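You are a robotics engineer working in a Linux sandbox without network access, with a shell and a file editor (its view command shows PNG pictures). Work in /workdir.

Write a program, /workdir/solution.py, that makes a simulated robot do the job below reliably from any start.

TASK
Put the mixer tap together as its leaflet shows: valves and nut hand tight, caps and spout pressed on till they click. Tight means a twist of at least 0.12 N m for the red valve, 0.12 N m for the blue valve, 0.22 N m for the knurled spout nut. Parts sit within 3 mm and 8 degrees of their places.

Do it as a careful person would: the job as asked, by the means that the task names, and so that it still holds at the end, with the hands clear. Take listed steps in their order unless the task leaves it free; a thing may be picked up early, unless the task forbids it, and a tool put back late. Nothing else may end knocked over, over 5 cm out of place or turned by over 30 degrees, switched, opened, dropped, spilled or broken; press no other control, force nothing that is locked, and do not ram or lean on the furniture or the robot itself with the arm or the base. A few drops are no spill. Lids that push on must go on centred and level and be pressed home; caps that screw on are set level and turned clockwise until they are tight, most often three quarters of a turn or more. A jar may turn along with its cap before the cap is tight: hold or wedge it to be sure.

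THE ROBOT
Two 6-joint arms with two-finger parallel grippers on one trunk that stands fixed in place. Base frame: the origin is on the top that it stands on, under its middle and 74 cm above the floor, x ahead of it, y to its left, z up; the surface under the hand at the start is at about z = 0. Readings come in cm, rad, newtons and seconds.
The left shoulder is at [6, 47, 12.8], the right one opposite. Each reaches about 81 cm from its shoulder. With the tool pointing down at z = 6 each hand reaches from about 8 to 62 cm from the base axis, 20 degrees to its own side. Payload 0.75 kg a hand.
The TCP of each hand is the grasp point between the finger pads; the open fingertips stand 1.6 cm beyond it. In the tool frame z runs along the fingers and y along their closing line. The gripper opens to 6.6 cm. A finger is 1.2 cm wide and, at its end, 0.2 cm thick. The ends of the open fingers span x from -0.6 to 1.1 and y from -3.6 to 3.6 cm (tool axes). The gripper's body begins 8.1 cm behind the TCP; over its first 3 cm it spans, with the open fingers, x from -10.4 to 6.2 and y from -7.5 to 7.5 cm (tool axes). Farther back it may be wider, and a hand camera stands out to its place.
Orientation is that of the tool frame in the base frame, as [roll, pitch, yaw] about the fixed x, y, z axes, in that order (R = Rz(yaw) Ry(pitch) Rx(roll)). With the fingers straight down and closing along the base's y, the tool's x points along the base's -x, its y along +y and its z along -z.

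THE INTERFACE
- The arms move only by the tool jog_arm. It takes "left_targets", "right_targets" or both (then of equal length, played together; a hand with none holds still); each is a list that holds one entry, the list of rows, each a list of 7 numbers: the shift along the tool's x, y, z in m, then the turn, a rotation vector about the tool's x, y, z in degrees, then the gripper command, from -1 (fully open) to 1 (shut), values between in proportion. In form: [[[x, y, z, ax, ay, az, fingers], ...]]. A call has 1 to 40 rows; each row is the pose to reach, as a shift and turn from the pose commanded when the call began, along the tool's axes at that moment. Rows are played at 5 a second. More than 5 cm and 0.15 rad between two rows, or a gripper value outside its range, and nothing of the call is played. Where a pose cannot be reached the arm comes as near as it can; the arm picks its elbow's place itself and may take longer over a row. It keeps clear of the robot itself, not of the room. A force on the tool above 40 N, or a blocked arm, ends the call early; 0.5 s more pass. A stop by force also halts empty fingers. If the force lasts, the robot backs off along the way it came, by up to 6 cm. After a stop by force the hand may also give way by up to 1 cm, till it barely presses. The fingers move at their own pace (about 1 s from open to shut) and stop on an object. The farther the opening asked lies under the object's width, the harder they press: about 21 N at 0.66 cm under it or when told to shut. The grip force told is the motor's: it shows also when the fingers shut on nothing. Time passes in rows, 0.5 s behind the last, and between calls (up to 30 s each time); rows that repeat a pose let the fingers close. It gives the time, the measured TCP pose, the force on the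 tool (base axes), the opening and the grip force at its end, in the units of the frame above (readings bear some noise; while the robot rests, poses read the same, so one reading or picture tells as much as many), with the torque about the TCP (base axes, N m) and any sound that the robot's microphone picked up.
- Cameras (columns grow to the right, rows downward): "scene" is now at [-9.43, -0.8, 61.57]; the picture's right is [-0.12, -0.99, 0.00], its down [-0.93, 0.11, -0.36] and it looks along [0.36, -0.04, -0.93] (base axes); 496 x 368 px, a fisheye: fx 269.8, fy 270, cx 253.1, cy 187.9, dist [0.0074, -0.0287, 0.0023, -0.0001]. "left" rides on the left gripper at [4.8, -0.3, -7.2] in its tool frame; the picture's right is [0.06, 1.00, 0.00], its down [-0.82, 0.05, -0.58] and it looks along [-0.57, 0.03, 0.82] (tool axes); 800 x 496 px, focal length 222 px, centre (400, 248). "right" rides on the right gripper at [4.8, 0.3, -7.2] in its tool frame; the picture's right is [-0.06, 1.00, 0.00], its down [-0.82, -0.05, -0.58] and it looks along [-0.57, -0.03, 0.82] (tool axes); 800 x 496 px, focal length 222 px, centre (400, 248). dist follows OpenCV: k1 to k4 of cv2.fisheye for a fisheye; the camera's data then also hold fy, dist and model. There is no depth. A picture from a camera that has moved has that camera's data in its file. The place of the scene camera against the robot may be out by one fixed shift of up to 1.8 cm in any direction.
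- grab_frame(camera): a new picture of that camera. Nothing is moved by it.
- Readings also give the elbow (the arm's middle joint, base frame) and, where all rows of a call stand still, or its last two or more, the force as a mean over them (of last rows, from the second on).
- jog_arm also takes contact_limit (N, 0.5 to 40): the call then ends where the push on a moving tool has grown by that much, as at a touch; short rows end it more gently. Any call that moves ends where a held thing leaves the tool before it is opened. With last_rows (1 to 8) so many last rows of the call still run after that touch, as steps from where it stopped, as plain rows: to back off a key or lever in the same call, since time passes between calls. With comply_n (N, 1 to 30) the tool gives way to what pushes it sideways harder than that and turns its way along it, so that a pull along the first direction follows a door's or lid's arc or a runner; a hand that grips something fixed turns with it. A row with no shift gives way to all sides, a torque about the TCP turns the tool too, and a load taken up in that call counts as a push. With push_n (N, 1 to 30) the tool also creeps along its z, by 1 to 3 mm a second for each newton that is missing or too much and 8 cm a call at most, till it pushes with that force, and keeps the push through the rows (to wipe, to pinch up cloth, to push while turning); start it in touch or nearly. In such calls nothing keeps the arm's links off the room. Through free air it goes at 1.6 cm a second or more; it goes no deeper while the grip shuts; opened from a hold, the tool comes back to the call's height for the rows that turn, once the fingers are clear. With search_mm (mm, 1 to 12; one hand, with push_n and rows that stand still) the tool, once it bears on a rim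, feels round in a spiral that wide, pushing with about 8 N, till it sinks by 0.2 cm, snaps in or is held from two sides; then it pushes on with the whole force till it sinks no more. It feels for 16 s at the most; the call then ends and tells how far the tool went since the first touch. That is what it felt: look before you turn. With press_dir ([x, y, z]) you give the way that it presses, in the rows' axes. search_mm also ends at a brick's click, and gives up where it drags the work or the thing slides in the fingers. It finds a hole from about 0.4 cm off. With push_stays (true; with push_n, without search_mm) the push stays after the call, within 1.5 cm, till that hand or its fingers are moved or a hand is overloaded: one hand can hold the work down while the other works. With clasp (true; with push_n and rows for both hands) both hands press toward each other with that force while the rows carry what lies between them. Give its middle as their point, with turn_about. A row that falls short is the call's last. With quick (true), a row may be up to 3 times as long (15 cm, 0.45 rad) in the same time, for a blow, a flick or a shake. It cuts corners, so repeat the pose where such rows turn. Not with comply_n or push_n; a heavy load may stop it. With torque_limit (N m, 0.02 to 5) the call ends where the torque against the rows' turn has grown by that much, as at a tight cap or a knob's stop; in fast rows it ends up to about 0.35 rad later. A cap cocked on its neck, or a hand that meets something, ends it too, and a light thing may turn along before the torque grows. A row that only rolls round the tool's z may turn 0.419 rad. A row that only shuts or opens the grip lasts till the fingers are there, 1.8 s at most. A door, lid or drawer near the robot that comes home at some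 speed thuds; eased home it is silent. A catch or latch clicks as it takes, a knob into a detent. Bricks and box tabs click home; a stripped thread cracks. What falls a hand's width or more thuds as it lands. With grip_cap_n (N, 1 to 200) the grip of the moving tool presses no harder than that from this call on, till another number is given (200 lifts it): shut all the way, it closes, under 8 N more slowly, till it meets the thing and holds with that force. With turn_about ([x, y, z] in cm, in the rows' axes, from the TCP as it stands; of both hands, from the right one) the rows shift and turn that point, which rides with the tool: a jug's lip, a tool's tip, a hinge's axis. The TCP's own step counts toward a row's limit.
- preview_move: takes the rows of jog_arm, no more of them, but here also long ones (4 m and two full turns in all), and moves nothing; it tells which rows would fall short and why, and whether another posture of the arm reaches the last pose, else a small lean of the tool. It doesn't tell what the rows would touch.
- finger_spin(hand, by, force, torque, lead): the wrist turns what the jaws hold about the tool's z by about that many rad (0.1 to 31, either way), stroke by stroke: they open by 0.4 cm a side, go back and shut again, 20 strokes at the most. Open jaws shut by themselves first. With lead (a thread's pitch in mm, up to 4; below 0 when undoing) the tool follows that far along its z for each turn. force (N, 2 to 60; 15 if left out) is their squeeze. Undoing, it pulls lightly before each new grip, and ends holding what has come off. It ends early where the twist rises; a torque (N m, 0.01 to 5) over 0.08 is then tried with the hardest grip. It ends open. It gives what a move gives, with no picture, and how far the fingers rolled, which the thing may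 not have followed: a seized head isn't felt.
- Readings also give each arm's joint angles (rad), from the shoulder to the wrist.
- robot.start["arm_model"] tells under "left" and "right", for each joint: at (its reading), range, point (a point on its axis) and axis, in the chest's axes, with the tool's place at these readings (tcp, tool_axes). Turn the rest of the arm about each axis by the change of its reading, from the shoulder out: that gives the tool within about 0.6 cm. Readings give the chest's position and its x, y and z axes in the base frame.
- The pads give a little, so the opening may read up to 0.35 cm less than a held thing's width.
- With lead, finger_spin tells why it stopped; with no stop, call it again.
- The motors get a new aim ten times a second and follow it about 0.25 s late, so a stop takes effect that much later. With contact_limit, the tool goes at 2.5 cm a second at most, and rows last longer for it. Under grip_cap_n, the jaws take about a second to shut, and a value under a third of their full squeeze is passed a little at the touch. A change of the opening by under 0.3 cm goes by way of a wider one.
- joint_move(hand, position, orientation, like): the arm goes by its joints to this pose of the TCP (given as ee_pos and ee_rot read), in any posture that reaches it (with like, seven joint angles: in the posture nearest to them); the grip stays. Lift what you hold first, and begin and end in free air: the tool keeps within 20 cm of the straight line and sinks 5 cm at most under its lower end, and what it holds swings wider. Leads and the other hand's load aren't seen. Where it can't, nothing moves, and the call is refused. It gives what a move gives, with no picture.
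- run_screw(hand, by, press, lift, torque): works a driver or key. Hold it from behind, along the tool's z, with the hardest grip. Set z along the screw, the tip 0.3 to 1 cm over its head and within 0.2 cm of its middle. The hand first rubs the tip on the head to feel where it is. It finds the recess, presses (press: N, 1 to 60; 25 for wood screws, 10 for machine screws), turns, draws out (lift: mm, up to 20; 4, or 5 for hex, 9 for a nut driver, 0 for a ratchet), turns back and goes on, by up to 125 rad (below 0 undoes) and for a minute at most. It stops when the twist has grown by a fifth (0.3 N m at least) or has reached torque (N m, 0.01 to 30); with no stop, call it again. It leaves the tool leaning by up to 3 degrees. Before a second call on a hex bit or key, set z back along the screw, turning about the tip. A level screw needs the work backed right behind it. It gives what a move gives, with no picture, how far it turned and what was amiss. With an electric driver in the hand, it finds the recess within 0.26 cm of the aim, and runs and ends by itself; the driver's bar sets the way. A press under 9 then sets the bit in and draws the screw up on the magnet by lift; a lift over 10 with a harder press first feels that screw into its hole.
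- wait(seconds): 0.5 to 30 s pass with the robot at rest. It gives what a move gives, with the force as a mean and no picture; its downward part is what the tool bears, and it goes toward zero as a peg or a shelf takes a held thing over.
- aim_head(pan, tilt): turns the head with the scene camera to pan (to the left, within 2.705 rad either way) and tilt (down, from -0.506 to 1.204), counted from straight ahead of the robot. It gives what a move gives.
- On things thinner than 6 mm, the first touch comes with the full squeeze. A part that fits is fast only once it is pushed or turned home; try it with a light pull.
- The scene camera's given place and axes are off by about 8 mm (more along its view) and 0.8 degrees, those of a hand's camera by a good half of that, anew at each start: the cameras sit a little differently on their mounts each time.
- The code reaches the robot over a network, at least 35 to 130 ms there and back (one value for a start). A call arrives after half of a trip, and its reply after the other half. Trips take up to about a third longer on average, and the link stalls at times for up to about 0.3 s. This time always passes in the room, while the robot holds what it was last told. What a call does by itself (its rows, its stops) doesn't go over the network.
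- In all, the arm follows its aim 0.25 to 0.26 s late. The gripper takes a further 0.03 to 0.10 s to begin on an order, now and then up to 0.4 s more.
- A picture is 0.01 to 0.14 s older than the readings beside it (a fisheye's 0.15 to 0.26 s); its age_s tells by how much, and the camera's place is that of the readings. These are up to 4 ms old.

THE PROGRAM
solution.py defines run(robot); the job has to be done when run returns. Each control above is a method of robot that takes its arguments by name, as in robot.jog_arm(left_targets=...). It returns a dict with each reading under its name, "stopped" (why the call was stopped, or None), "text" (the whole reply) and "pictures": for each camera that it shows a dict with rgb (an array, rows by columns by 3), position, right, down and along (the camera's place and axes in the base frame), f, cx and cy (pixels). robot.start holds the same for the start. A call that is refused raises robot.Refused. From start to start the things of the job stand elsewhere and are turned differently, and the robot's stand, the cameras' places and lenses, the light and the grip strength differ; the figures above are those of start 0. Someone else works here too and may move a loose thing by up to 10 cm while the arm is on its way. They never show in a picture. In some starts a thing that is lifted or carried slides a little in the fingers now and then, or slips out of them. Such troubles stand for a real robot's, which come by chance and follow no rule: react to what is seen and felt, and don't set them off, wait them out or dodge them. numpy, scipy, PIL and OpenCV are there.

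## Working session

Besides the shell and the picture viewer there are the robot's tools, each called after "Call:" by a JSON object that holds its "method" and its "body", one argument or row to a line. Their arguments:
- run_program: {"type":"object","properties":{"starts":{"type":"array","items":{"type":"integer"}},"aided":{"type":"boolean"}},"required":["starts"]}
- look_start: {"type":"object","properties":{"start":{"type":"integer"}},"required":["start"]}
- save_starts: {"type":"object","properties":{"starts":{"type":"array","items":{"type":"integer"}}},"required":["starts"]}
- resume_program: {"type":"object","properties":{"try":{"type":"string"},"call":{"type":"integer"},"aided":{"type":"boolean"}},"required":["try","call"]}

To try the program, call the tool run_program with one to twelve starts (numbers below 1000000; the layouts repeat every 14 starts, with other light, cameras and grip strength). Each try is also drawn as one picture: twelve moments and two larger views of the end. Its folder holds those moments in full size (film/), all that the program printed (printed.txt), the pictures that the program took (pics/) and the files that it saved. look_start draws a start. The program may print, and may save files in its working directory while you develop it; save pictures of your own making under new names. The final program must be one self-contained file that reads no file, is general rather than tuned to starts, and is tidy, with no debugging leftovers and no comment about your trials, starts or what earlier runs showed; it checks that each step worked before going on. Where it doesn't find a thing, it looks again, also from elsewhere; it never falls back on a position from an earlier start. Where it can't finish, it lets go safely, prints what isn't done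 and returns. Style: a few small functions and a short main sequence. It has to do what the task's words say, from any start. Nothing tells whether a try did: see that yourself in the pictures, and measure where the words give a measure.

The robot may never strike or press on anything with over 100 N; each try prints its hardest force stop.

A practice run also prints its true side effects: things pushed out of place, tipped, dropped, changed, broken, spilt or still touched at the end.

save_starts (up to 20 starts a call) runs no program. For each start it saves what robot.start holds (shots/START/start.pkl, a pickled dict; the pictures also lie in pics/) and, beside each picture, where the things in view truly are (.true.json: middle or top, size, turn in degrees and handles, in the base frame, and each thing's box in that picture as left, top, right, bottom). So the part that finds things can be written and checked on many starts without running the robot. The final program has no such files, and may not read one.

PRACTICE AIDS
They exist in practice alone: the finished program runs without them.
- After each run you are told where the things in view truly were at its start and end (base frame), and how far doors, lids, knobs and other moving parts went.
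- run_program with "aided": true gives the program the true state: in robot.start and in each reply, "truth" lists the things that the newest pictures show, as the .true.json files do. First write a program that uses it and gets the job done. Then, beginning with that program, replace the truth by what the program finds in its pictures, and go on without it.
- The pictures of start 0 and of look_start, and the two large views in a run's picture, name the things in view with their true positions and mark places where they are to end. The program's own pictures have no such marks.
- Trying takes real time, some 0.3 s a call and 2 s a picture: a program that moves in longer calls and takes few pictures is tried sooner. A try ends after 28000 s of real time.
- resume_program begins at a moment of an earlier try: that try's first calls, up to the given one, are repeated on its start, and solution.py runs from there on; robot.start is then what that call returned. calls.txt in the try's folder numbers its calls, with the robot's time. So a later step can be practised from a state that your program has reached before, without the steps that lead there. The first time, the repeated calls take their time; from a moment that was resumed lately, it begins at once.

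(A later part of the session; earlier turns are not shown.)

```bash
cd /workdir && sed -n 1,420p solution.py
```

```text
"""Puts the mixer tap together as its leaflet shows. Lengths are in cm, angles in rad."""
import collections
import copy
import itertools

import cv2
import numpy as np
from numpy.linalg import inv, norm
from scipy import ndimage
from scipy.optimize import least_squares
from scipy.spatial import ConvexHull
from scipy.spatial.transform import Rotation


class Trouble(Exception):
    """A step that did not work."""


class Lost(Trouble):
    """A part that no search has found."""


# ---------------------------------------------------------------- geometry

def frame(place=(0, 0, 0), turn=(0, 0, 0)):
    """The pose of a place and a rotation vector. Like the helpers below, it also takes stacks."""
    place, turn = np.broadcast_arrays(np.asarray(place, float), np.asarray(turn, float))
    pose = np.zeros(place.shape[:-1] + (4, 4))
    pose[..., :3, :3] = Rotation.from_rotvec(turn.reshape(-1, 3).copy()).as_matrix().reshape(place.shape + (3,))
    pose[..., :3, 3] = place
    pose[..., 3, 3] = 1
    return pose


def about(axis, angle):
    return frame(turn=np.multiply.outer(angle, np.eye(3)["xyz".index(axis)]))


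def up(height):
    return frame((0, 0, height))


def twist(vector):
    return frame(vector[..., :3], vector[..., 3:6])


def untwist(pose):
    turn = Rotation.from_matrix(pose[..., :3, :3]).as_rotvec()
    return np.concatenate([pose[..., :3, 3], turn], -1)


def apply(pose, points):
    return np.asarray(points, float) @ np.swapaxes(pose[..., :3, :3], -1, -2) + pose[..., None, :3, 3]


def unit(vector):
    return vector / (norm(vector, axis=-1, keepdims=True) + 1e-12)


def heading(pose):
    return np.arctan2(pose[..., 1, 0], pose[..., 0, 0])


def wrap(angle, period=2 * np.pi):
    return (angle + period / 2) % period - period / 2


def lattice(*axes):
    return np.array(list(itertools.product(*axes)), float)


def pointing(place, yaw=0.0, lean=0.0):
    """A tool pose with the fingers down; a lean turns them towards the heading `yaw`."""
    return frame(place) @ about("z", yaw) @ about("y", np.pi - lean)


# ---------------------------------------------------------------- pictures and edge models

class Picture:
    """A picture, its lens, the camera's pose, and the mask of what the fingers leave free."""

    def __init__(self, data):
        self.image = cv2.GaussianBlur(data["rgb"], (0, 0), 0.6)
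        self.focal = np.array([data["f"], data.get("fy", data["f"])])
        self.centre = np.array([data["cx"], data["cy"]]) - 0.5
        self.fisheye = [*data["dist"][::-1], 1] if "dist" in data else None
        self.pose = np.eye(4)
        self.pose[:3] = np.column_stack([data[key] for key in ("right", "down", "along", "position")])
        self.pose = twist(untwist(self.pose))
        self.free = np.pad(np.ones(np.array(self.image.shape[:2]) - 6, "u1"), 3)

    def lens(self, points):
        if self.fisheye is None:
            return points[..., :2] / np.maximum(points[..., 2:], 0.01) * self.focal + self.centre
        radius = norm(points[..., :2], axis=-1, keepdims=True) + 1e-9
        angle = np.arctan2(radius, points[..., 2:])
        bent = np.where(angle < 1.3, angle * np.polyval(self.fisheye, angle ** 2), 9)
        return points[..., :2] / radius * bent * self.focal + self.centre

    def project(self, points):
        return self.lens((points - self.pose[:3, 3]) @ self.pose[:3, :3])

    def rays(self, pixels):
        flat = (pixels - self.centre) / self.focal
        if self.fisheye is not None:
            angle = radius = norm(flat, axis=-1, keepdims=True) + 1e-9
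            for _ in range(5):
                angle = radius / np.polyval(self.fisheye, angle ** 2)
            flat = flat / radius * np.tan(np.minimum(angle, 1.5))
        return unit(np.concatenate([flat, np.ones_like(flat[..., :1])], -1)) @ self.pose[:3, :3].T

    def hide(self, solids, pose, margin=4):
        for solid in solids:
            outline = cv2.convexHull(np.clip(self.project(apply(pose, solid.points)), -3e3, 3e3).round().astype("i4"))
            cv2.fillConvexPoly(self.free, outline, 0)
            cv2.polylines(self.free, [outline], True, 0, 2 * margin)


def sample(image, pixels):
    """The image's values at pixel positions of any shape; zero outside."""
    flat = np.clip(pixels, -9, 9999).astype("f4").reshape(-1, 2)
    padded = np.pad(flat, ((0, -len(flat) % 512), (0, 0))).reshape(-1, 512, 2)
    values = cv2.remap(image, padded, None, cv2.INTER_LINEAR)
    return values.reshape(-1, *image.shape[2:])[:len(flat)].reshape(pixels.shape[:-1] + image.shape[2:])


COLOURS = dict(wood=(190, 140, 80), brass=(190, 150, 50), red=(190, 40, 35), blue=(45, 85, 175),
               green=(50, 150, 60), white=(215, 215, 210), table=(150, 155, 158),
               black=None, bore=None, chrome=None, rim=None)
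MATERIALS = list(COLOURS)


def contrast(inner, outer):
    """The change of colour across an edge between two materials; NaN where it may be any."""
    pair = {inner, outer}
    if inner == outer:
        return np.zeros(3)
    if pair & {"black", "bore"}:
        return np.full(3, -1 / 3 if inner in ("black", "bore") else 1 / 3)
    if pair & {"chrome", "rim"} or pair in ({"wood", "brass"}, {"white", "table"}):
        return np.full(3, np.nan)
    first, second = np.array(COLOURS[inner], float), np.array(COLOURS[outer], float)
    change, mean = first / first.sum() - second / second.sum(), unit(first + second)
    return 1.2 * unit(change - mean * (change @ mean))


CONTRASTS = np.array([[contrast(inner, outer) for outer in MATERIALS] for inner in MATERIALS])


class Solid:
    """A convex piece of one material."""

    def __init__(self, material, points):
        self.material = MATERIALS.index(material)
        self.points = np.asarray(points, float)
        planes = ConvexHull(self.points).equations
        self.planes = planes[np.unique(planes.round(5), axis=0, return_index=True)[1]]
        self.middle = self.points.mean(0)
        self.radius = norm(self.points - self.middle, axis=1).max()

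    def moved(self, pose):
        solid = copy.copy(self)
        solid.points, solid.middle = apply(pose, self.points), apply(pose, [self.middle])[0]
        solid.planes = self.planes @ inv(pose)
        return solid


def circle(radius, z=0.0, sides=32, y=0.0):
    angles = np.arange(sides) * 2 * np.pi / sides
    return np.column_stack([radius * np.cos(angles), y + radius * np.sin(angles), np.full(sides, z)])


def lathe(material, *profile, **options):
    return Solid(material, np.vstack([circle(radius, z, **options) for radius, z in profile]))


def cylinder(material, radius, bottom, top, **options):
    return lathe(material, (radius, bottom), (radius, top), **options)


def disc(material, radius, z, **options):
    return cylinder(material, radius, z, z + 0.01, **options)


def box(material, xs, ys, zs):
    return Solid(material, lattice(xs, ys, zs))


def first_hits(solids, eye, rays):
    """For each ray the index of the first solid that it meets, or -1."""
    depth, which = np.full(len(rays), np.inf), np.full(len(rays), -1)
    for index, solid in enumerate(solids):
        offset = solid.middle - eye
        near = np.flatnonzero(offset @ offset - (rays @ offset) ** 2 < solid.radius ** 2)
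        slope = rays[near] @ solid.planes[:, :3].T + 1e-12
        reach = -(solid.planes[:, :3] @ eye + solid.planes[:, 3]) / slope
        enter, leave = np.where(slope < 0, reach, 0).max(1), np.where(slope > 0, reach, np.inf).min(1)
        hit = (enter < leave) & (enter < depth[near])
        depth[near[hit]], which[near[hit]] = enter[hit], index
    return which


def silhouette(solid, eye, step):
    """Points on the solid's outline as seen from the eye, `step` rad apart, and their tangents."""
    offsets = solid.points - eye
    ahead = -solid.planes[np.argmax(solid.planes[:, :3] @ eye + solid.planes[:, 3]), :3]
    across = unit(np.cross(ahead, (0.3, 0.5, 0.81)))
    flat = offsets @ np.column_stack([across, np.cross(ahead, across)]) / np.maximum(offsets @ ahead, 1e-3)[:, None]
    corners = solid.points[cv2.convexHull(flat.astype("f4"), returnPoints=False)[:, 0]]
    sides = np.roll(corners, -1, 0) - corners
    along = np.r_[0, np.cumsum(norm(np.cross(sides, unit(corners - eye)), axis=1) / norm(corners + sides / 2 - eye, axis=1))]
    share, side = np.modf(np.interp(np.arange(step / 2, along[-1], step), along, np.arange(len(along))))
    side = side.astype(int)
    return corners[side] + sides[side] * share[:, None], unit(sides[side])


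def visible_edges(picture, solids, pose, gap, others=(), ground="table"):
    """Points on the model's edges that the picture shows, their normals in it and their contrasts."""
    eye = (inv(pose) @ picture.pose)[:3, 3]
    outlines = [silhouette(solid, eye, gap / picture.focal[0]) for solid in solids]
    owner = np.repeat(np.arange(len(solids)), [len(points) for points, _ in outlines])
    points, tangents = map(np.vstack, zip(*outlines))
    pixels = picture.project(apply(pose, points))
    normals = unit(picture.project(apply(pose, points + 0.01 * tangents)) - pixels)[:, ::-1] * (1, -1)
    rays = picture.rays(np.vstack([pixels - 0.5 * normals, pixels + 1.2 * normals])) @ pose[:3, :3]
    inner, outer = first_hits([*solids, *others], eye, rays).reshape(2, -1)
    materials = np.array([solid.material for solid in (*solids, *others)] + [MATERIALS.index(ground)])
    contrasts = CONTRASTS[materials[inner], materials[outer]]
    seen = (inner == owner) & (contrasts != 0).any(1) & (sample(picture.free, pixels) > 0)
    return points[seen], normals[seen], contrasts[seen]


def edge_strength(picture, pixels, normals, contrasts, reach):
    """How clear an edge there is at each pixel step along each normal."""
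    line = pixels[:, None] + np.arange(-reach - 1, reach + 2)[:, None] * normals[:, None]
    aside = normals[:, None, ::-1] * (1, -1)
    colours = sample(picture.image, np.stack([line - aside, line, line + aside])).mean(0)
    change = (colours[:, :-2] - colours[:, 2:]) / (colours[:, 1:-1].mean(2, keepdims=True) / 2 + 60)
    signed = np.einsum("nkc,nc->nk", change, contrasts)
    strength = np.where(np.isnan(signed), norm(change, axis=2) / 2, np.maximum(signed, 0))
    return strength * sample(picture.free, line[:, 1:-1])


def nearest_edges(picture, pixels, normals, contrasts, reach):
    """The distance along each normal to the likeliest edge in the picture, and its weight."""
    strength = edge_strength(picture, pixels, normals, contrasts, reach + 1)
    before, here, after = strength[:, :-2], strength[:, 1:-1], strength[:, 2:]
    steps = np.arange(-reach, reach + 1)
    weights = np.where((here > before) & (here >= after) & (here > 0.03), here / (here + 0.15), 0)
    peaks = np.arange(len(pixels)), (weights * np.exp(-(steps / reach) ** 2)).argmax(1)
    fraction = 0.5 * (before - after)[peaks] / ((before - 2 * here + after)[peaks] - 1e-9)
    return steps[peaks[1]] + np.clip(fraction, -0.5, 0.5), weights[peaks]


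class Fit:
    """A model's pose, refined until its edges lie on those of the pictures.

    `spread` tells how far off the guess may be, as shifts along and turns about the pivot's axes.
    """

    def __init__(self, pictures, solids, guess, spread, reaches=(8, 5, 3, 2, 2), gap=3.0, pivot=None, **scene):
        pivot = guess if pivot is None else pivot
        prior, change, local = np.diag(1 / np.maximum(spread, 1e-5) ** 2), np.zeros(6), inv(pivot) @ guess
        self.pose, self.quality, self.count, self.information = guess, 0.0, 0, np.zeros((6, 6))
        for reach in reaches:
            nearby = pivot @ twist(change + np.vstack([np.zeros(6), 1e-4 * np.eye(6)])) @ local
            rows = np.vstack([self.compare(picture, solids, nearby, reach, gap, scene) for picture in pictures])
            if len(rows) < 8:
                self.quality = 0.0
                return
            slopes, distances, weights = rows[:, :6], rows[:, 6], rows[:, 7]
            step = np.zeros(6)
            for share in (1.0, 0.6, 0.4, 0.3):
                misses = (distances - slopes @ step) / max(share * reach, 0.7)
                trust = weights / (1 + misses ** 2) ** 2 / (2 + 0.04 * reach ** 2)
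                self.information = slopes.T @ (slopes * trust[:, None])
                step = np.linalg.solve(self.information + prior, slopes.T @ (trust * distances) - prior @ change)
            change = change + step
            self.pose, self.count = pivot @ twist(change) @ local, len(rows)
            self.quality = np.mean(weights * np.exp(-0.5 * (distances - slopes @ step) ** 2))

    @staticmethod
    def compare(picture, solids, nearby, reach, gap, scene):
        points, normals, contrasts = visible_edges(picture, solids, nearby[0], gap, **scene)
        if not len(points):
            return np.zeros((0, 8))
        pixels = picture.project(apply(nearby, points))
        slopes = ((pixels[1:] - pixels[0]) * normals).sum(2).T / 1e-4
        return np.column_stack([slopes, *nearest_edges(picture, pixels[0], normals, contrasts, reach)])


def best(fits):
    return max(fits, key=lambda fit: fit.quality)


def scan(picture, solids, guess, shifts, span=1.5, **scene):
    """For each shift of the guess, how well the model's edges lie on the picture's, and what share of them is in view."""
    size = max(norm(solid.middle[:2]) + solid.radius for solid in solids) * picture.focal[0] / norm((guess - picture.pose)[:3, 3])
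    points, normals, contrasts = visible_edges(picture, solids, guess, max(size / 5, 2), **scene)
    if len(points) < 6:
        return np.zeros((2, len(shifts)))
    pixels = picture.project(apply(guess, points) + shifts[:, None])
    steps = span * np.array([-normals, normals, normals[:, ::-1] * (1, -1), normals[:, ::-1] * (-1, 1)])
    inner, outer, ahead, behind = sample(picture.image, pixels + steps[:, None]).astype("f4")
    scale = (inner + outer).sum(2) / 12 + 60
    signed = np.einsum("snc,nc->sn", inner - outer, contrasts.astype("f4"))
    unsigned = (norm(inner - outer, axis=2) - norm(ahead - behind, axis=2)) / 2
    strength = np.where(np.isnan(signed), unsigned, signed).clip(0) / scale
    free = sample(picture.free, pixels)
    return (free * strength / (strength + 0.15)).sum(1) / (free.sum(1) + 3), free.mean(1)


def colour_masks(picture):
    logs = np.log(picture.image.astype("f4") + 12)
    red_green, green_blue = logs[..., 0] - logs[..., 1], logs[..., 1] - logs[..., 2]
    red = (red_green > 0.75) & (green_blue < 0.4)
    blue = (red_green + green_blue < -0.6) & (green_blue < -0.25)
    wood = (red_green + green_blue > 0.4) & (red_green > 0) & ~red
    dark = picture.image.max(2) < 90
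    return dict(red=red, blue=blue, wood=wood, table=~(red | blue | wood), dark=dark, light=~dark)


def colour_search(picture, probes, guess, spread, pivot, seed=0):
    """The pose near the guess that puts most of the probe points on their colours."""
    masks, random, change = colour_masks(picture), np.random.default_rng(seed), np.zeros(6)
    for blur, share in ((10, 1), (6, 0.5), (4, 0.25), (2, 0.12), (1.5, 0.06)):
        changes = np.vstack([change, change + random.normal(size=(1500, 6)) * spread * share])
        poses = pivot @ twist(changes) @ inv(pivot) @ guess
        scores = -0.3 * ((changes / np.maximum(spread, 1e-9)) ** 2).sum(1)
        for colour, points, weight in probes:
            mask = cv2.GaussianBlur(((masks[colour] - 0.3) * picture.free).astype("f4"), (0, 0), blur)
            scores += weight * sample(mask, picture.project(apply(poses, points))).sum(1)
        change = changes[scores.argmax()]
    return pivot @ twist(change) @ inv(pivot) @ guess


# ---------------------------------------------------------------- the shapes of things

PORT_SPACING, BOARD_TOP, BAR_TOP, SHOULDER, LIP = 9.0, 2.52, 3.45, 6.0, 6.4
LEFT, MIDDLE, RIGHT = PORT_SPACING, 0.0, -PORT_SPACING
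PLATE_TOP, STEM_TOP = 3.8, 11.7
TIP_MIDDLE, TIP_END, PAD = 0.33, 1.6, np.array([0.27, 0, 1.1])


def tube(material, radius, bend, angles, pose):
    """A tube bent round the y axis of the pose."""
    sections = apply(pose @ about("y", angles) @ frame((-bend, 0, 0)), circle(radius, sides=12))
    return [Solid(material, np.vstack(pair)) for pair in zip(sections, sections[1:])]


def port(y):
    return [cylinder("brass", 1.69, BAR_TOP, SHOULDER, y=y), disc("rim", 1.69, SHOULDER, y=y),
            cylinder("brass", 1.18, SHOULDER, LIP, y=y), disc("bore", 0.95, LIP, y=y)]


def valve(colour):
    return [cylinder(colour, 0.83, 0, 0.35), cylinder("brass", 0.85, 0.35, 1.48), cylinder("brass", 1.52, 1.48, 1.8),
            cylinder(colour, 1.35, 1.8, 3.14, sides=6), lathe("brass", (0.37, 3.14), (0.37, 6.44), (0.25, 6.6), sides=16)]


def bush(colour):
    return [cylinder(colour, 0.85, 0, 1.4), disc("bore", 0.4, 1.4), disc("bore", 0.4, -0.01)]


def cap(colour):
    return [lathe(colour, (1.03, 0), (1.03, 1.0), (0.25, 1.25)), disc("bore", 0.5, -0.01)]


def spokes():
    pieces = cylinder("chrome", 0.38, 1, 2.16, sides=12), cylinder("chrome", 0.5, 2.16, 2.9, sides=12)
    return [piece.moved(up(1.08) @ about("z", quarter * np.pi / 2) @ about("y", np.pi / 2))
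            for quarter in range(4) for piece in pieces]


def fingers(width, length=3.1):
    """The two fingers in the tool's frame, from their tips back to that length."""
    tip = np.array([(0.49, 0, 0), (-0.49, 0, 0), (0.49, 0.15, 0), (-0.49, 0.15, 0)])
    slopes = np.array([(0.81, 0.34, -3.1), (-1.17, 0.34, -3.1), (0.6, 1.41, -3.1), (-1.17, 1.41, -3.1)]) / 3.1
    points = np.vstack([tip, tip + slopes * length]) + (TIP_MIDDLE, width / 2, TIP_END)
    return [Solid("black", points * (1, side, 1)) for side in (-1, 1)]


def knuckles(width):
    points = lattice((-2, 2.5), (1.6, 3.5), (-3.5, -5.5)) + (0, width / 2, 0)
    return [Solid("black", points * (1, side, 1)) for side in (-1, 1)]


def hand_balls(width):
    """Balls (x, y, z, radius) that fill the hand, in the tool's frame."""
    rise = np.array([0.15, 0.6, 1.2, 2, 3, 4.4, 6.2])
    radius = 0.1 + 0.24 * rise
    rows = [np.column_stack([x, side * (width / 2 + radius), TIP_END - rise, radius])
            for side in (-1, 1) for x in (radius - 0.16 - 0.38 * rise, 0.82 + 0.19 * rise - radius)]
    rail = [(0, y, -10, 2.2) for y in (-5.6, -3, 3, 5.6)]
    housing = [(x, 0, -11, 3) for x in (-7.8, -4, 0, 3.4)]
    return np.vstack([*rows, *rail, *housing, (-9, 0, -9.5, 1.4), (4.8, 0, -8.2, 1.6), (0, 0, -15.5, 4.5), (0, 0, -20, 4.5)])


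ALL_ROUND = np.radians(np.arange(0, 360, 15))


class Kind:
    """A sort of part, with its foot at the origin.

    It is held `grip` above its foot, where it is `width` wide, from one of the `headings`. On the tap it passes
    over its place with its foot above `clear`, meets it at `entry`, is in it below `inside` and ends at `seat`.
    A `keyed` part has to end in line with the jig. After a fall it may lie at one of the `tilts`, in degrees.
    A fit of its edges is believed from the quality `sure` on.
    """

    def __init__(self, name, solids, grip=0, width=0, entry=0, inside=0, seat=0, clear=0,
                 headings=ALL_ROUND, keyed=False, tilts=(), sure=0.33):
        self.name, self.solids, self.grip, self.width, self.sure = name, solids, grip, width, sure
        self.entry, self.inside, self.seat, self.clear = entry, inside, seat, max(clear, entry)
        self.headings, self.keyed, self.round, self.tilts = np.array(headings), keyed, headings is ALL_ROUND, tilts
        self.points = np.vstack([solid.points for solid in solids])
        self.radius, self.height = norm(self.points[:, :2], axis=1).max(), self.points[:, 2].max()
        ends = zip(self.points.min(0), self.points.max(0))
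        self.balls = lattice(*(np.linspace(low, high, int((high - low) / 2.5) + 2) for low, high in ends), [0.3])
        self.opening, self.waist = width + (1.8 if self.height > 1 else 1.25), min(grip, self.height / 2)
```

```bash
cd /workdir && wc -l src/*.py && sed -n '/^    def __init__(self, name, solids/,$p' src/30_models.py && cat src/40_arm.py
```

```text
   75 src/10_geometry.py
  260 src/20_vision.py
  150 src/30_models.py
  195 src/40_arm.py
   83 src/50_calibration.py
  151 src/55_finding.py
  174 src/60_planning.py
  176 src/65_bench.py
  135 src/70_handling.py
  254 src/80_assembly.py
   64 src/90_main.py
 1717 total
    def __init__(self, name, solids, grip=0, width=0, entry=0, inside=0, seat=0, clear=0,
                 headings=ALL_ROUND, keyed=False, tilts=(), sure=0.33):
        self.name, self.solids, self.grip, self.width, self.sure = name, solids, grip, width, sure
        self.entry, self.inside, self.seat, self.clear = entry, inside, seat, max(clear, entry)
        self.headings, self.keyed, self.round, self.tilts = np.array(headings), keyed, headings is ALL_ROUND, tilts
        self.points = np.vstack([solid.points for solid in solids])
        self.radius, self.height = norm(self.points[:, :2], axis=1).max(), self.points[:, 2].max()
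        ends = zip(self.points.min(0), self.points.max(0))
        self.balls = lattice(*(np.linspace(low, high, int((high - low) / 2.5) + 2) for low, high in ends), [0.3])
        self.opening, self.waist = width + (1.8 if self.height > 1 else 1.25), min(grip, self.height / 2)
        self.colour = dict(brass="wood", white="chrome").get(MATERIALS[solids[0].material], MATERIALS[solids[0].material])

    def resting(self, tilt):
        """Its pose where it rests on the origin at that tilt."""
        turn = about("x", np.radians(tilt))
        points = apply(turn, self.points)
        return frame(-np.r_[(points.min(0) + points.max(0))[:2] / 2, points[:, 2].min()]) @ turn

    def reversed(self, pose):
        """Its pose in the same room, end for end."""
        half_turn = about("z" if abs(pose[2, 2]) < 0.7 else "x", np.pi)
        middle = frame(apply(pose, [(0, 0, self.height / 2)])[0])
        return middle @ half_turn @ inv(middle) @ pose


JIG = [box("wood", (-4.99, 4.82), (-14.35, 14.35), (0.08, BOARD_TOP)),
       box("red", (-4.6, -3.34), (6.6, 11.38), (BOARD_TOP, BOARD_TOP + 0.02)),
       box("blue", (-4.6, -3.34), (-11.38, -6.6), (BOARD_TOP, BOARD_TOP + 0.02)),
       box("brass", (-1.79, 1.79), (-11.42, 11.42), (BOARD_TOP, BAR_TOP)),
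       *port(LEFT), *port(MIDDLE), *port(RIGHT)]
RACK = Kind("ring rack", [box("wood", (-2.2, 2.2), (-9, 9), (0, 0.35)), box("wood", (-0.6, 0.6), (-9, 9), (0, 1.5))], 1)
STAND = Kind("spout stand", [box("wood", (-19.35, 3.25), (-2.4, 2.4), (0, 2.9)), box("wood", (3.25, 11.5), (-2.4, 2.4), (0, 0.3)),
                             box("wood", (8.7, 10.7), (-1, 1), (0, 10.2)),
                             *[disc("bore", 1, 2.9).moved(frame((x, 0, 0))) for x in (-9.45, -16.45)]], 2)
LEAFLET = Kind("leaflet", [Solid("white", [(x, y, z) for x, z in ((0, 0), (13.4, 26.5), (19.3, 0)) for y in (-21, 21)])])

PLATE = Kind("cover plate", [box("chrome", (-2.6, 2.6), (-12.25, 12.25), (0, 1.29)),
                             box("rim", (-2.6, 2.6), (-12.25, 12.25), (1.29, 1.3)),
                             *[disc("chrome", 1.8, 1.3, y=y) for y in (LEFT, MIDDLE, RIGHT)]],
             0.85, 5.2, 4.9, 2.95, BOARD_TOP, clear=LIP, headings=(-np.pi / 2, np.pi / 2), keyed=True)
SEAT = Kind("valve seat", bush("white"), 1.35, 1.7, LIP, 6.28, 3.6, tilts=[90], sure=0.36)
LIMITER = Kind("flow limiter", bush("green"), 1.35, 1.7, LIP, 6.28, 3.6, tilts=[90])
BUSHES = SEAT, LIMITER
RING = Kind("seal ring", tube("black", 0.2, 1.52, np.linspace(0, 2 * np.pi, 17), up(0.2) @ about("x", np.pi / 2)),
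            0.5, 3.4, LIP, 6.22, 6.05)
VALVES = RED_VALVE, BLUE_VALVE = [Kind(f"{colour} valve", valve(colour), 2.65, 2.4, LIP, 5.95, 5.1,
                                       headings=np.arange(6) * np.pi / 3, tilts=[104]) for colour in ("red", "blue")]
NUT = Kind("spout nut", [lathe("brass", (2.08, 0), (2.18, 0.15), (2.18, 2.87)), lathe("rim", (2.18, 2.87), (1.73, 3.2)),
                         disc("bore", 0.94, 3.2), disc("rim", 1.8, -0.01)], 1.5, 4.4, LIP, 5.1, 4.15, tilts=[90, 180])
SHROUD = Kind("valve shroud", [lathe("chrome", (2.24, 0), (1.98, 4.74)), lathe("rim", (1.98, 4.74), (1.4, 5)),
                               disc("chrome", 0.47, 5), disc("rim", 1.95, -0.01)],
              4.2, 4.0, 6.85, 4.3, PLATE_TOP, clear=STEM_TOP, tilts=[91, 180], sure=0.27)
HANDLE = Kind("cross handle", [cylinder("chrome", 1.09, 0, 1.99), disc("rim", 1.09, 1.99), disc("chrome", 0.5, 2), *spokes()],
              1.0, 2.5, STEM_TOP, 9.15, 8.8, headings=(np.arange(4) + 0.5) * np.pi / 2, keyed=True, sure=0.24)
CAPS = RED_CAP, BLUE_CAP = [Kind(f"{colour} index cap", cap(colour), 0.7, 2.15, 11.65, 11.47, 10.9, tilts=[90, 180])
                            for colour in ("red", "blue")]
ARCH = frame((4.85, 0, 11.2))
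SPOUT = Kind("spout", [cylinder("chrome", 0.85, 0, 2.3), cylinder("rim", 1.35, 2.3, 2.6), cylinder("chrome", 0.94, 2.6, 11.2),
                       *tube("chrome", 0.94, 4.85, np.linspace(0, np.pi, 9), ARCH),
                       cylinder("chrome", 0.94, 9.6, 11.2).moved(frame((9.7, 0, 0)))],
             11.0, 1.9, 7.4, 5.9, 5.1, headings=[0], keyed=True, tilts=[92, -92], sure=0.26)


class Part:
    """A thing on the bench. One that has strayed from where it was first may rest either way up."""

    def __init__(self, kind, pose, strayed=False):
        self.kind, self.fitted, self.strayed, self.turned = kind, False, strayed, 0.0
        self.put(pose)

    def put(self, pose):
        self.pose, self.solids = pose, [solid.moved(pose) for solid in self.kind.solids]
        self.upright = pose[2, 2] > 0.97
        self.hulls = [Solid("black", np.vstack([solid.points, solid.points * (1, 1, 0) - (0, 0, 1)])) for solid in self.solids]


# ---------------------------------------------------------------- arms

UPPER_ARM, ELBOW_BEND, FOREARM, HAND = 30.586, 0.196, 30.0, 19.975
JOINT_LIMITS = np.array([(-3.0, 3.0), (-1.7, 1.2), (0.42, 3.0), (-3.0, 3.0), (0.25, 2.15), (-2.95, 2.95)])
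JOINT_AT_REST = np.array([0.3, 0.6, 0.6, 1.5, 1.5, 2.0]) / 1000
WIDEST = 6.6
KEEP_OUT = np.array([(0, 3.3, -2.5, 14.9), (0, -3.3, -2.5, 14.9), (0, 3.4, -8.2, 16.8), (0, -3.4, -8.2, 16.8),
                     (-5.8, 0, -17.2, 19.1)])


def sag(joints):
    """How far gravity pulls each joint past its command."""
    return np.array([0, 8 + 21 * np.sin(joints[1] + ELBOW_BEND), 7, 0, 0, 0]) / 1000


def friction(joints):
    """How far each joint trails its command while it moves."""
    return np.array([3, 12 + 8 * abs(np.sin(joints[1] + ELBOW_BEND)), 9, 3, 4.5, 4.5]) / 1000


class Arm:
    """One arm with its camera. Its poses are calibrated and given in the jig's frame."""

    def __init__(self, robot, name):
        self.robot, self.name = robot, name
        self.side = 1 if name == "left" else -1
        self.shoulder = np.array([6, 47 * self.side, 12.8])
        self.base, self.offsets, self.sounds = np.eye(4), np.zeros(6), ""
        self.read(robot.start)
        self.mount = inv(self.forward(self.joints)) @ Picture(robot.start["pictures"][name]).pose
        self.command, self.trend = self.joints - sag(self.joints) / 3, np.zeros(6)
        self.opening, self.parked, self.jig_views, self.failures = WIDEST, True, [], []
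        self.part, self.hold, self.dropped = None, None, False

    def elbow(self, joints):
        turned = about("z", -self.side * joints[..., 0]) @ about("y", joints[..., 1] + ELBOW_BEND)
        return frame(self.shoulder) @ turned @ up(UPPER_ARM)

    def forward(self, joints):
        q = np.moveaxis(joints, -1, 0)
        wrist = self.elbow(joints) @ about("y", q[2] - ELBOW_BEND) @ up(FOREARM)
        return wrist @ about("z", -self.side * q[3]) @ about("y", q[4]) @ about("z", -self.side * q[5]) @ up(HAND)

    def inverse(self, pose):
        x, y, z = np.moveaxis(pose[..., :3, 3] - HAND * pose[..., :3, 2] - self.shoulder, -1, 0)
        swing, rise, span = np.arctan2(y, x), np.arctan2(np.hypot(x, y), z), np.sqrt(x * x + y * y + z * z)
        excess = UPPER_ARM ** 2 - FOREARM ** 2
        upper = rise - np.arccos(np.minimum((span ** 2 + excess) / (2 * UPPER_ARM * span), 1))
        lower = rise + np.arccos(np.minimum((span ** 2 - excess) / (2 * FOREARM * span), 1))
        hand = about("y", -lower) @ about("z", -swing) @ pose
        return np.stack([-self.side * swing, upper - ELBOW_BEND, lower - upper + ELBOW_BEND,
                         -self.side * np.arctan2(hand[..., 1, 2], hand[..., 0, 2]), np.arccos(hand[..., 2, 2].clip(-1, 1)),
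                         -self.side * np.arctan2(hand[..., 2, 1], -hand[..., 2, 0])], -1)

    def pose_at(self, joints):
        return self.base @ self.forward(joints + self.offsets)

    def joints_for(self, pose):
        return self.inverse(inv(self.base) @ pose) - self.offsets

    def reaches(self, pose, slack=0.0):
        joints = self.joints_for(pose)
        return ((joints > JOINT_LIMITS[:, 0] - slack) & (joints < JOINT_LIMITS[:, 1] + slack)).all(-1)

    @property
    def pose(self):
        return self.pose_at(self.joints)

    def body_gap(self, poses):
        """How far the hand stays from the zone round the arm's foot that the robot keeps it out of."""
        foot = apply(self.base, [(*self.shoulder[:2], 2)])
        return (norm(apply(poses, KEEP_OUT[:, :3]) - foot, axis=-1) - KEEP_OUT[:, 3]).min(-1)

    def read(self, reply):
        turn = Rotation.from_euler("xyz", reply[f"{self.name}_ee_rot"]).as_rotvec()
        self.joints = self.inverse(frame(reply[f"{self.name}_ee_pos"], turn))
        self.width = reply[f"{self.name}_width"]
        self.force, self.torque = (np.array(reply[f"{self.name}_{key}"]) for key in ("contact_force", "wrist_torque"))
        self.sounds += str(reply.get("heard", ""))
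        return reply

    def route(self, start, goal, step):
        """Joint angles from one set to another, the tool going round the shoulder at an even climb."""
        ends = self.forward(np.array([start, goal]))
        places = ends[:, :3, 3] - self.shoulder
        polar = np.column_stack([np.hypot(*places.T[:2]), np.arctan2(*places.T[1::-1]), places[:, 2]])
        swing = abs(polar[1, 1] - polar[0, 1]) * polar[:, 0].max()
        turned = max(abs(goal - start)[3:].max(), norm(untwist(inv(ends[0]) @ ends[1])[3:]))
        count = int(max(np.hypot(swing, norm((polar[1] - polar[0])[::2])) / step, turned / 0.11)) + 1
        shares = np.arange(1, count + 1)[:, None] / count
        radius, angle, height = (polar[0] + shares * (polar[1] - polar[0])).T
        blend = start + shares * (goal - start)
        poses = self.forward(blend)
        poses[:, :3, 3] = np.column_stack([radius * np.cos(angle), radius * np.sin(angle), height]) + self.shoulder
        joints = self.inverse(poses)
        fine = ((joints > JOINT_LIMITS[:, 0] - 0.1) & (joints < JOINT_LIMITS[:, 1] + 0.04)).all()
        return joints if fine else blend

    def move(self, *poses, step=3.5, opening=None):
        """Goes through the poses in free air, pausing at each so as not to cut the corner."""
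        self.opening = self.opening if opening is None else min(opening, WIDEST)
        path = [self.joints]
        for pose in poses:
            if not self.reaches(pose, slack=0.05):
                raise Trouble(f"a place is out of the {self.name} arm's reach")
            path.extend([path[-1]] * 2 * (len(path) > 1) + [*self.route(path[-1], self.joints_for(pose), step)])
        stopped = self.follow(path[1:])
        if stopped:
            raise Trouble(f"the {self.name} arm was stopped on its way: {stopped}")

    def settle(self, pose):
        """A slow move that waits till the joints have caught up. A hand that pressed on something rises in several goes."""
        for _ in range(3):
            path = self.route(self.joints, self.joints_for(pose), 0.8)
            stopped = self.follow([*path, path[-1]])
            if stopped or self.pose[2, 3] > pose[2, 3] - 0.5:
                break
        return stopped

    def steer(self, pose, point):
        """The change of the shoulder's lift and of the wrist that puts the tool's point where the pose has it."""
        def misses(change):
            reached = self.pose_at(self.joints + np.insert(change, (0, 1), 0))
            return np.r_[(apply(reached, [point]) - apply(pose, [point]))[0], 10 * untwist(reached @ inv(pose))[5]]
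        return np.insert(least_squares(misses, np.zeros(4), method="lm").x, (0, 1), 0)

    def hop(self, pose, point):
        """Brings the tool's point down onto its place in the pose, and presses a little beyond.

        The joints stick, so the last stretch is left to the shoulder, with a trim by the wrist.
        """
        goal = self.joints_for(pose)
        down = np.eye(6)[1] / norm((inv(self.base) @ pose)[:2, 3] - self.shoulder[:2])
        self.settle(self.pose_at(goal - 1.4 * down))
        self.settle(self.pose_at(goal - 0.6 * down))
        for beyond, enough in (0.35, -0.2), (0.25, 0.1), (0.25, 0.1):
            end = self.joints + self.steer(pose, point) * (1, 1, 1, 0.6, 0.6, 0.6) + beyond * down
            self.follow([*np.linspace(self.joints, end, 4)[1:], end])
            if apply(self.pose - pose, [point])[0, 2] < enough or self.force[2] > 18:
                break

    def balls(self, joints, width, load=()):
        """Balls that fill the hand, its load and the forearm at these joint angles."""
        local, poses = np.vstack([hand_balls(width), *load]), self.pose_at(joints)
        elbow = (self.base @ self.elbow(joints + self.offsets))[..., None, :3, 3]
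        forearm = elbow + np.linspace(0, 0.85, 6)[:, None] * (apply(poses, [(0, 0, -HAND)]) - elbow)
        return np.concatenate([apply(poses, local[:, :3]), forearm], -2), np.r_[local[:, 3], np.full(6, 3.5)]

    def follow(self, path):
        """Goes through joint angles, each command led by what sag and friction will take; tells why it stopped."""
        commands, first, last = [self.command], self.joints, self.joints
        for joints in path:
            moving = abs(joints - last) > JOINT_AT_REST
            self.trend = np.where(moving, np.sign(joints - last), self.trend)
            command = np.where(moving, joints - sag(joints) + friction(joints) * self.trend, commands[-1])
            stride = untwist(inv(self.forward(commands[-1])) @ self.forward(command))
            rows = int(max(norm(stride[:3]) / 4.6, norm(stride[3:]) / 0.135)) + 1
            commands.extend(np.linspace(commands[-1], command, rows + 1)[1:])
            last = np.where(moving, joints, last)
        for start in range(0, len(commands) - 1, 23):
            poses = self.forward(np.array(commands[start:start + 24]))
            stopped = self.jog(untwist(inv(poses[0]) @ poses[1:]))["stopped"]
            if stopped:
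                self.command = self.joints - sag(self.joints)
                return stopped
        self.command = np.where(last != first, self.joints - sag(self.joints) + friction(self.joints) * self.trend, self.command)
        return None

    def jog(self, twists, **options):
        grip = 1 - 2 * self.opening / WIDEST
        rows = [[*row[:3] / 100, *np.degrees(row[3:]), grip] for row in np.array(twists, float)]
        reply = self.read(self.robot.jog_arm(**{f"{self.name}_targets": [np.array(rows).tolist()]}, **options))
        rest, play = self.joints - sag(self.joints), friction(self.joints) * ("push_n" not in options)
        self.command = rest + np.clip(self.command - rest, -play, play)
        if "left the tool" in str(reply["stopped"]):
            self.dropped = True
            raise Trouble(f"the {self.name} hand lost what it held")
        return reply

    def grip(self, opening):
        self.opening = min(opening, WIDEST)
        self.jog(np.zeros((1, 6)))

    def press(self, force, **options):
        """Pushes straight down, whichever way the hand leans."""
        self.jog(np.zeros((8, 6)), push_n=force, press_dir=(-self.pose[2, :3]).tolist(), **options)

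    def look(self):
        picture = Picture(self.robot.grab_frame(camera=self.name)["pictures"][self.name])
        picture.arm, picture.joints, picture.width = self, self.joints, self.width
        picture.pose = self.pose @ self.mount
        picture.hide(fingers(self.width, 8) + knuckles(self.width), self.pose, margin=3)
        return picture
```

```bash
cd /workdir && cat src/70_handling.py
```

```text
# ---------------------------------------------------------------- handling

def sight(bench, arm, part, hold):
    """Brings the open hand over a part that it is to hold so, and finds the part from two places on the way."""
    pictures, rise = [], rise_over(part, part.pose @ inv(hold))
    travel(bench, arm, lookout(part.pose @ inv(hold), rise + 1), opening=WIDEST)
    for within in 1.0, 0.3:
        pictures.append(arm.look())
        wobble = 0.004 if part.pose[2, 2] > 0.999 else 0.06
        starts = [(np.zeros(3), within)]
        if part.kind is SPOUT and not part.upright:
            starts += [(shift, 0.25) for shift in lattice(*[np.linspace(-1.2, 1.2, 5)] * 2, [0])]
        fit = best(locate(pictures, part.kind, frame(shift) @ part.pose, span, bench.solids(part), wobble)
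                   for shift, span in starts)
        note("located", fit.quality, (fit.pose - part.pose)[:3, 3])
        if fit.quality < 0.8 * part.kind.sure:
            if not part.turned:
                bench.doubt(part)
            raise Trouble(f"the {part.kind.name} is not where it was")
        part.put(fit.pose)
        arm.settle(up(rise) @ part.pose @ inv(hold))
    if part.strayed and 180 in part.kind.tilts:
        other = locate(pictures, part.kind, part.kind.reversed(part.pose), 0.3, bench.solids(part), wobble)
        note("reversed", fit.quality, other.quality)
        if other.quality > 1.1 * fit.quality:
            part.put(other.pose)
            raise Trouble(f"the {part.kind.name} rests the other way round")


def close_on(arm, kind, tool):
    """Lowers the hand into the pose, shuts it and checks that it has the part. A ring is so flat that it takes a touch-down."""
    depth = 0.3 * (kind is RING)
    arm.grip(kind.opening)
    for _ in range(4):
        arm.settle(up(0.7) @ tool)
        stopped, miss = arm.settle(up(-depth) @ tool), (arm.pose - tool)[:3, 3]
        note("down", miss, arm.force)
        if stopped or arm.force[2] > 14 or (-0.25 - depth < miss[2] < 0.25 and abs(miss @ tool[:3, 0]) < 0.3):
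            break
    if stopped or miss[2] > 0.45:
        raise Trouble(f"the hand does not get down to the {kind.name}")
    arm.grip(0)
    note("width", arm.width)
    if not kind.width - 0.5 < arm.width < max(kind.width + 0.4, 3.2 * (kind in VALVES)):
        raise Trouble(f"the fingers missed the {kind.name}")


def pick(bench, leg, part):
    """Takes the part, and notes its pose in the tool's frame as the arm's hold; along some axes the fingers centre it."""
    arm, kind = leg.arm, part.kind
    sight(bench, arm, part, leg.hold)
    off_rail_end = 0.03 * (bench.fixtures[RACK].pose - part.pose)[:3, 3] * (1, 1, 0) * (kind is RING and 1 < part.pose[2, 3] < 2)
    close_on(arm, kind, frame(off_rail_end) @ part.pose @ inv(leg.hold))
    arm.part, arm.hold, arm.sounds = part, inv(arm.pose) @ part.pose, ""
    centred = {RING: [1, 2], HANDLE: [0, 1]}.get(kind, [1])
    arm.hold[centred, 3] = leg.hold[centred, 3]
    note("grip", arm.width, (arm.hold - leg.hold)[:3, 3])
    lift(arm, 3.2 if kind is SPOUT else 2)


def from_the_side(arm):
    """Whether the hand holds the spout with one finger inside its arch."""
    return arm.part is not None and arm.part.kind is SPOUT and abs(arm.hold[1, 1]) < 0.5


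def measure_hold(arm):
    """Corrects the hold by a picture of the held part, which it returns. It may have slid down, and the spout swivelled."""
    picture, kind, held, pivot = arm.look(), arm.part.kind, arm.pose @ arm.hold, arm.pose @ frame(PAD)
    guesses = [up(-slide) @ held for slide in np.arange(0, min(kind.height, 2.6), 0.5)]
    if kind is SPOUT:
        for slide in (-1, -0.5, 0, 0.5, 1) if from_the_side(arm) else [0]:
            guesses.extend(pivot @ about("y", np.linspace(-0.39, 0.39, 27)) @ inv(pivot) @ held @ up(slide))
    fit = max((Fit([picture], kind.solids, guess, (0.2, 0.06, 0.15, 0.01, 0.04, 0.01), (8, 6, 4, 3, 2, 2), pivot=pivot)
               for guess in guesses), key=lambda fit: fit.quality - 0.1 * np.sqrt(norm((fit.pose - held)[:3, 3])))
    trace(arm, kind, "hold", fit.quality, fit.count, untwist(inv(pivot) @ fit.pose @ inv(arm.pose @ arm.hold) @ pivot) * (1, 1, 1, 57, 57, 57))
    arm.hold = inv(arm.pose) @ fit.pose
    picture.hide(kind.solids, fit.pose)
    return picture


def let_go(arm, part, pose):
    part.put(pose)
    hooked, arm.part = from_the_side(arm) and part.upright, None
    arm.grip(WIDEST if part.kind is HANDLE else part.kind.opening)
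    if hooked:
        arm.settle(frame(-3.5 * unit(arm.pose[:3, 2] * (1, 1, 0))) @ arm.pose)
    lift(arm, rise_over(part, arm.pose) + 0.5)


def set_down(bench, arm, goal):
    part = arm.part
    travel(bench, arm, up(2) @ goal @ inv(arm.hold))
    measure_hold(arm)
    for height in 0.6, -0.15:
        arm.settle(up(height) @ goal @ inv(arm.hold))
    held = arm.pose @ arm.hold
    points = apply(held, part.kind.points)
    standing = frame((*(points.min(0) + points.max(0))[:2] / 2, 0)) @ about("z", heading(held))
    let_go(arm, part, standing if tilt_of(goal) < 0.8 else up(-points[:, 2].min()) @ held)


def put_back(bench, arm):
    """Puts the held part on an open place of the table; a spout that is held from above goes into its stand."""
    kind = arm.part.kind
    standing = kind is SPOUT and arm.hold[2, 2] < -0.7 and not from_the_side(arm)
    if standing:
        home = arm.part.pose if arm.part.pose[2, 2] > 0.999 else bench.spout_home()
        goals, costs, rise = home @ about("z", ALL_ROUND), 0.1 * abs(wrap(ALL_ROUND)), 4
    else:
        goals, costs, _, rise = onto_table(kind, free_spot(bench, arm.part), np.pi / 2 * (kind is SPOUT))(arm.hold)
    goal = goals[np.argmin(costs + awkwardness(arm, goals @ inv(arm.hold), kind.opening, rise, bench.obstacles(arm.part)))]
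    if not standing:
        return set_down(bench, arm, goal)
    for _ in range(3):
        travel(bench, arm, up(rise) @ goal @ inv(arm.hold))
        measure_hold(arm)
        if lower(arm, goal):
            break
    let_go(arm, arm.part, goal)


def shift_to_table(bench, part, shared=False, then=None):
    """Moves a part to an open place of the table: upright, or on its side if the next move, `then`, goes better from there."""
    spot = free_spot(bench, part, shared)
    leg = Leg(np.inf, None, None, None) if then else best_leg(bench, part, onto_table(part.kind, spot))
    if leg.cost > 4 and part.kind.tilts and not part.upright:
        leg = min(leg, onto_side(bench, part, spot, then or onto_table(part.kind, spot)), key=lambda leg: leg.cost)
    note("to table", leg.cost, *((leg.arm.name, leg.goal[:3, 3], np.degrees(tilt_of(leg.goal))) if leg.arm else ()))
    if leg.cost > 150:
        bench.doubt(part)
        raise Trouble(f"no hand can get at the {part.kind.name}")
    pick(bench, leg, part)
    set_down(bench, leg.arm, leg.goal)
```

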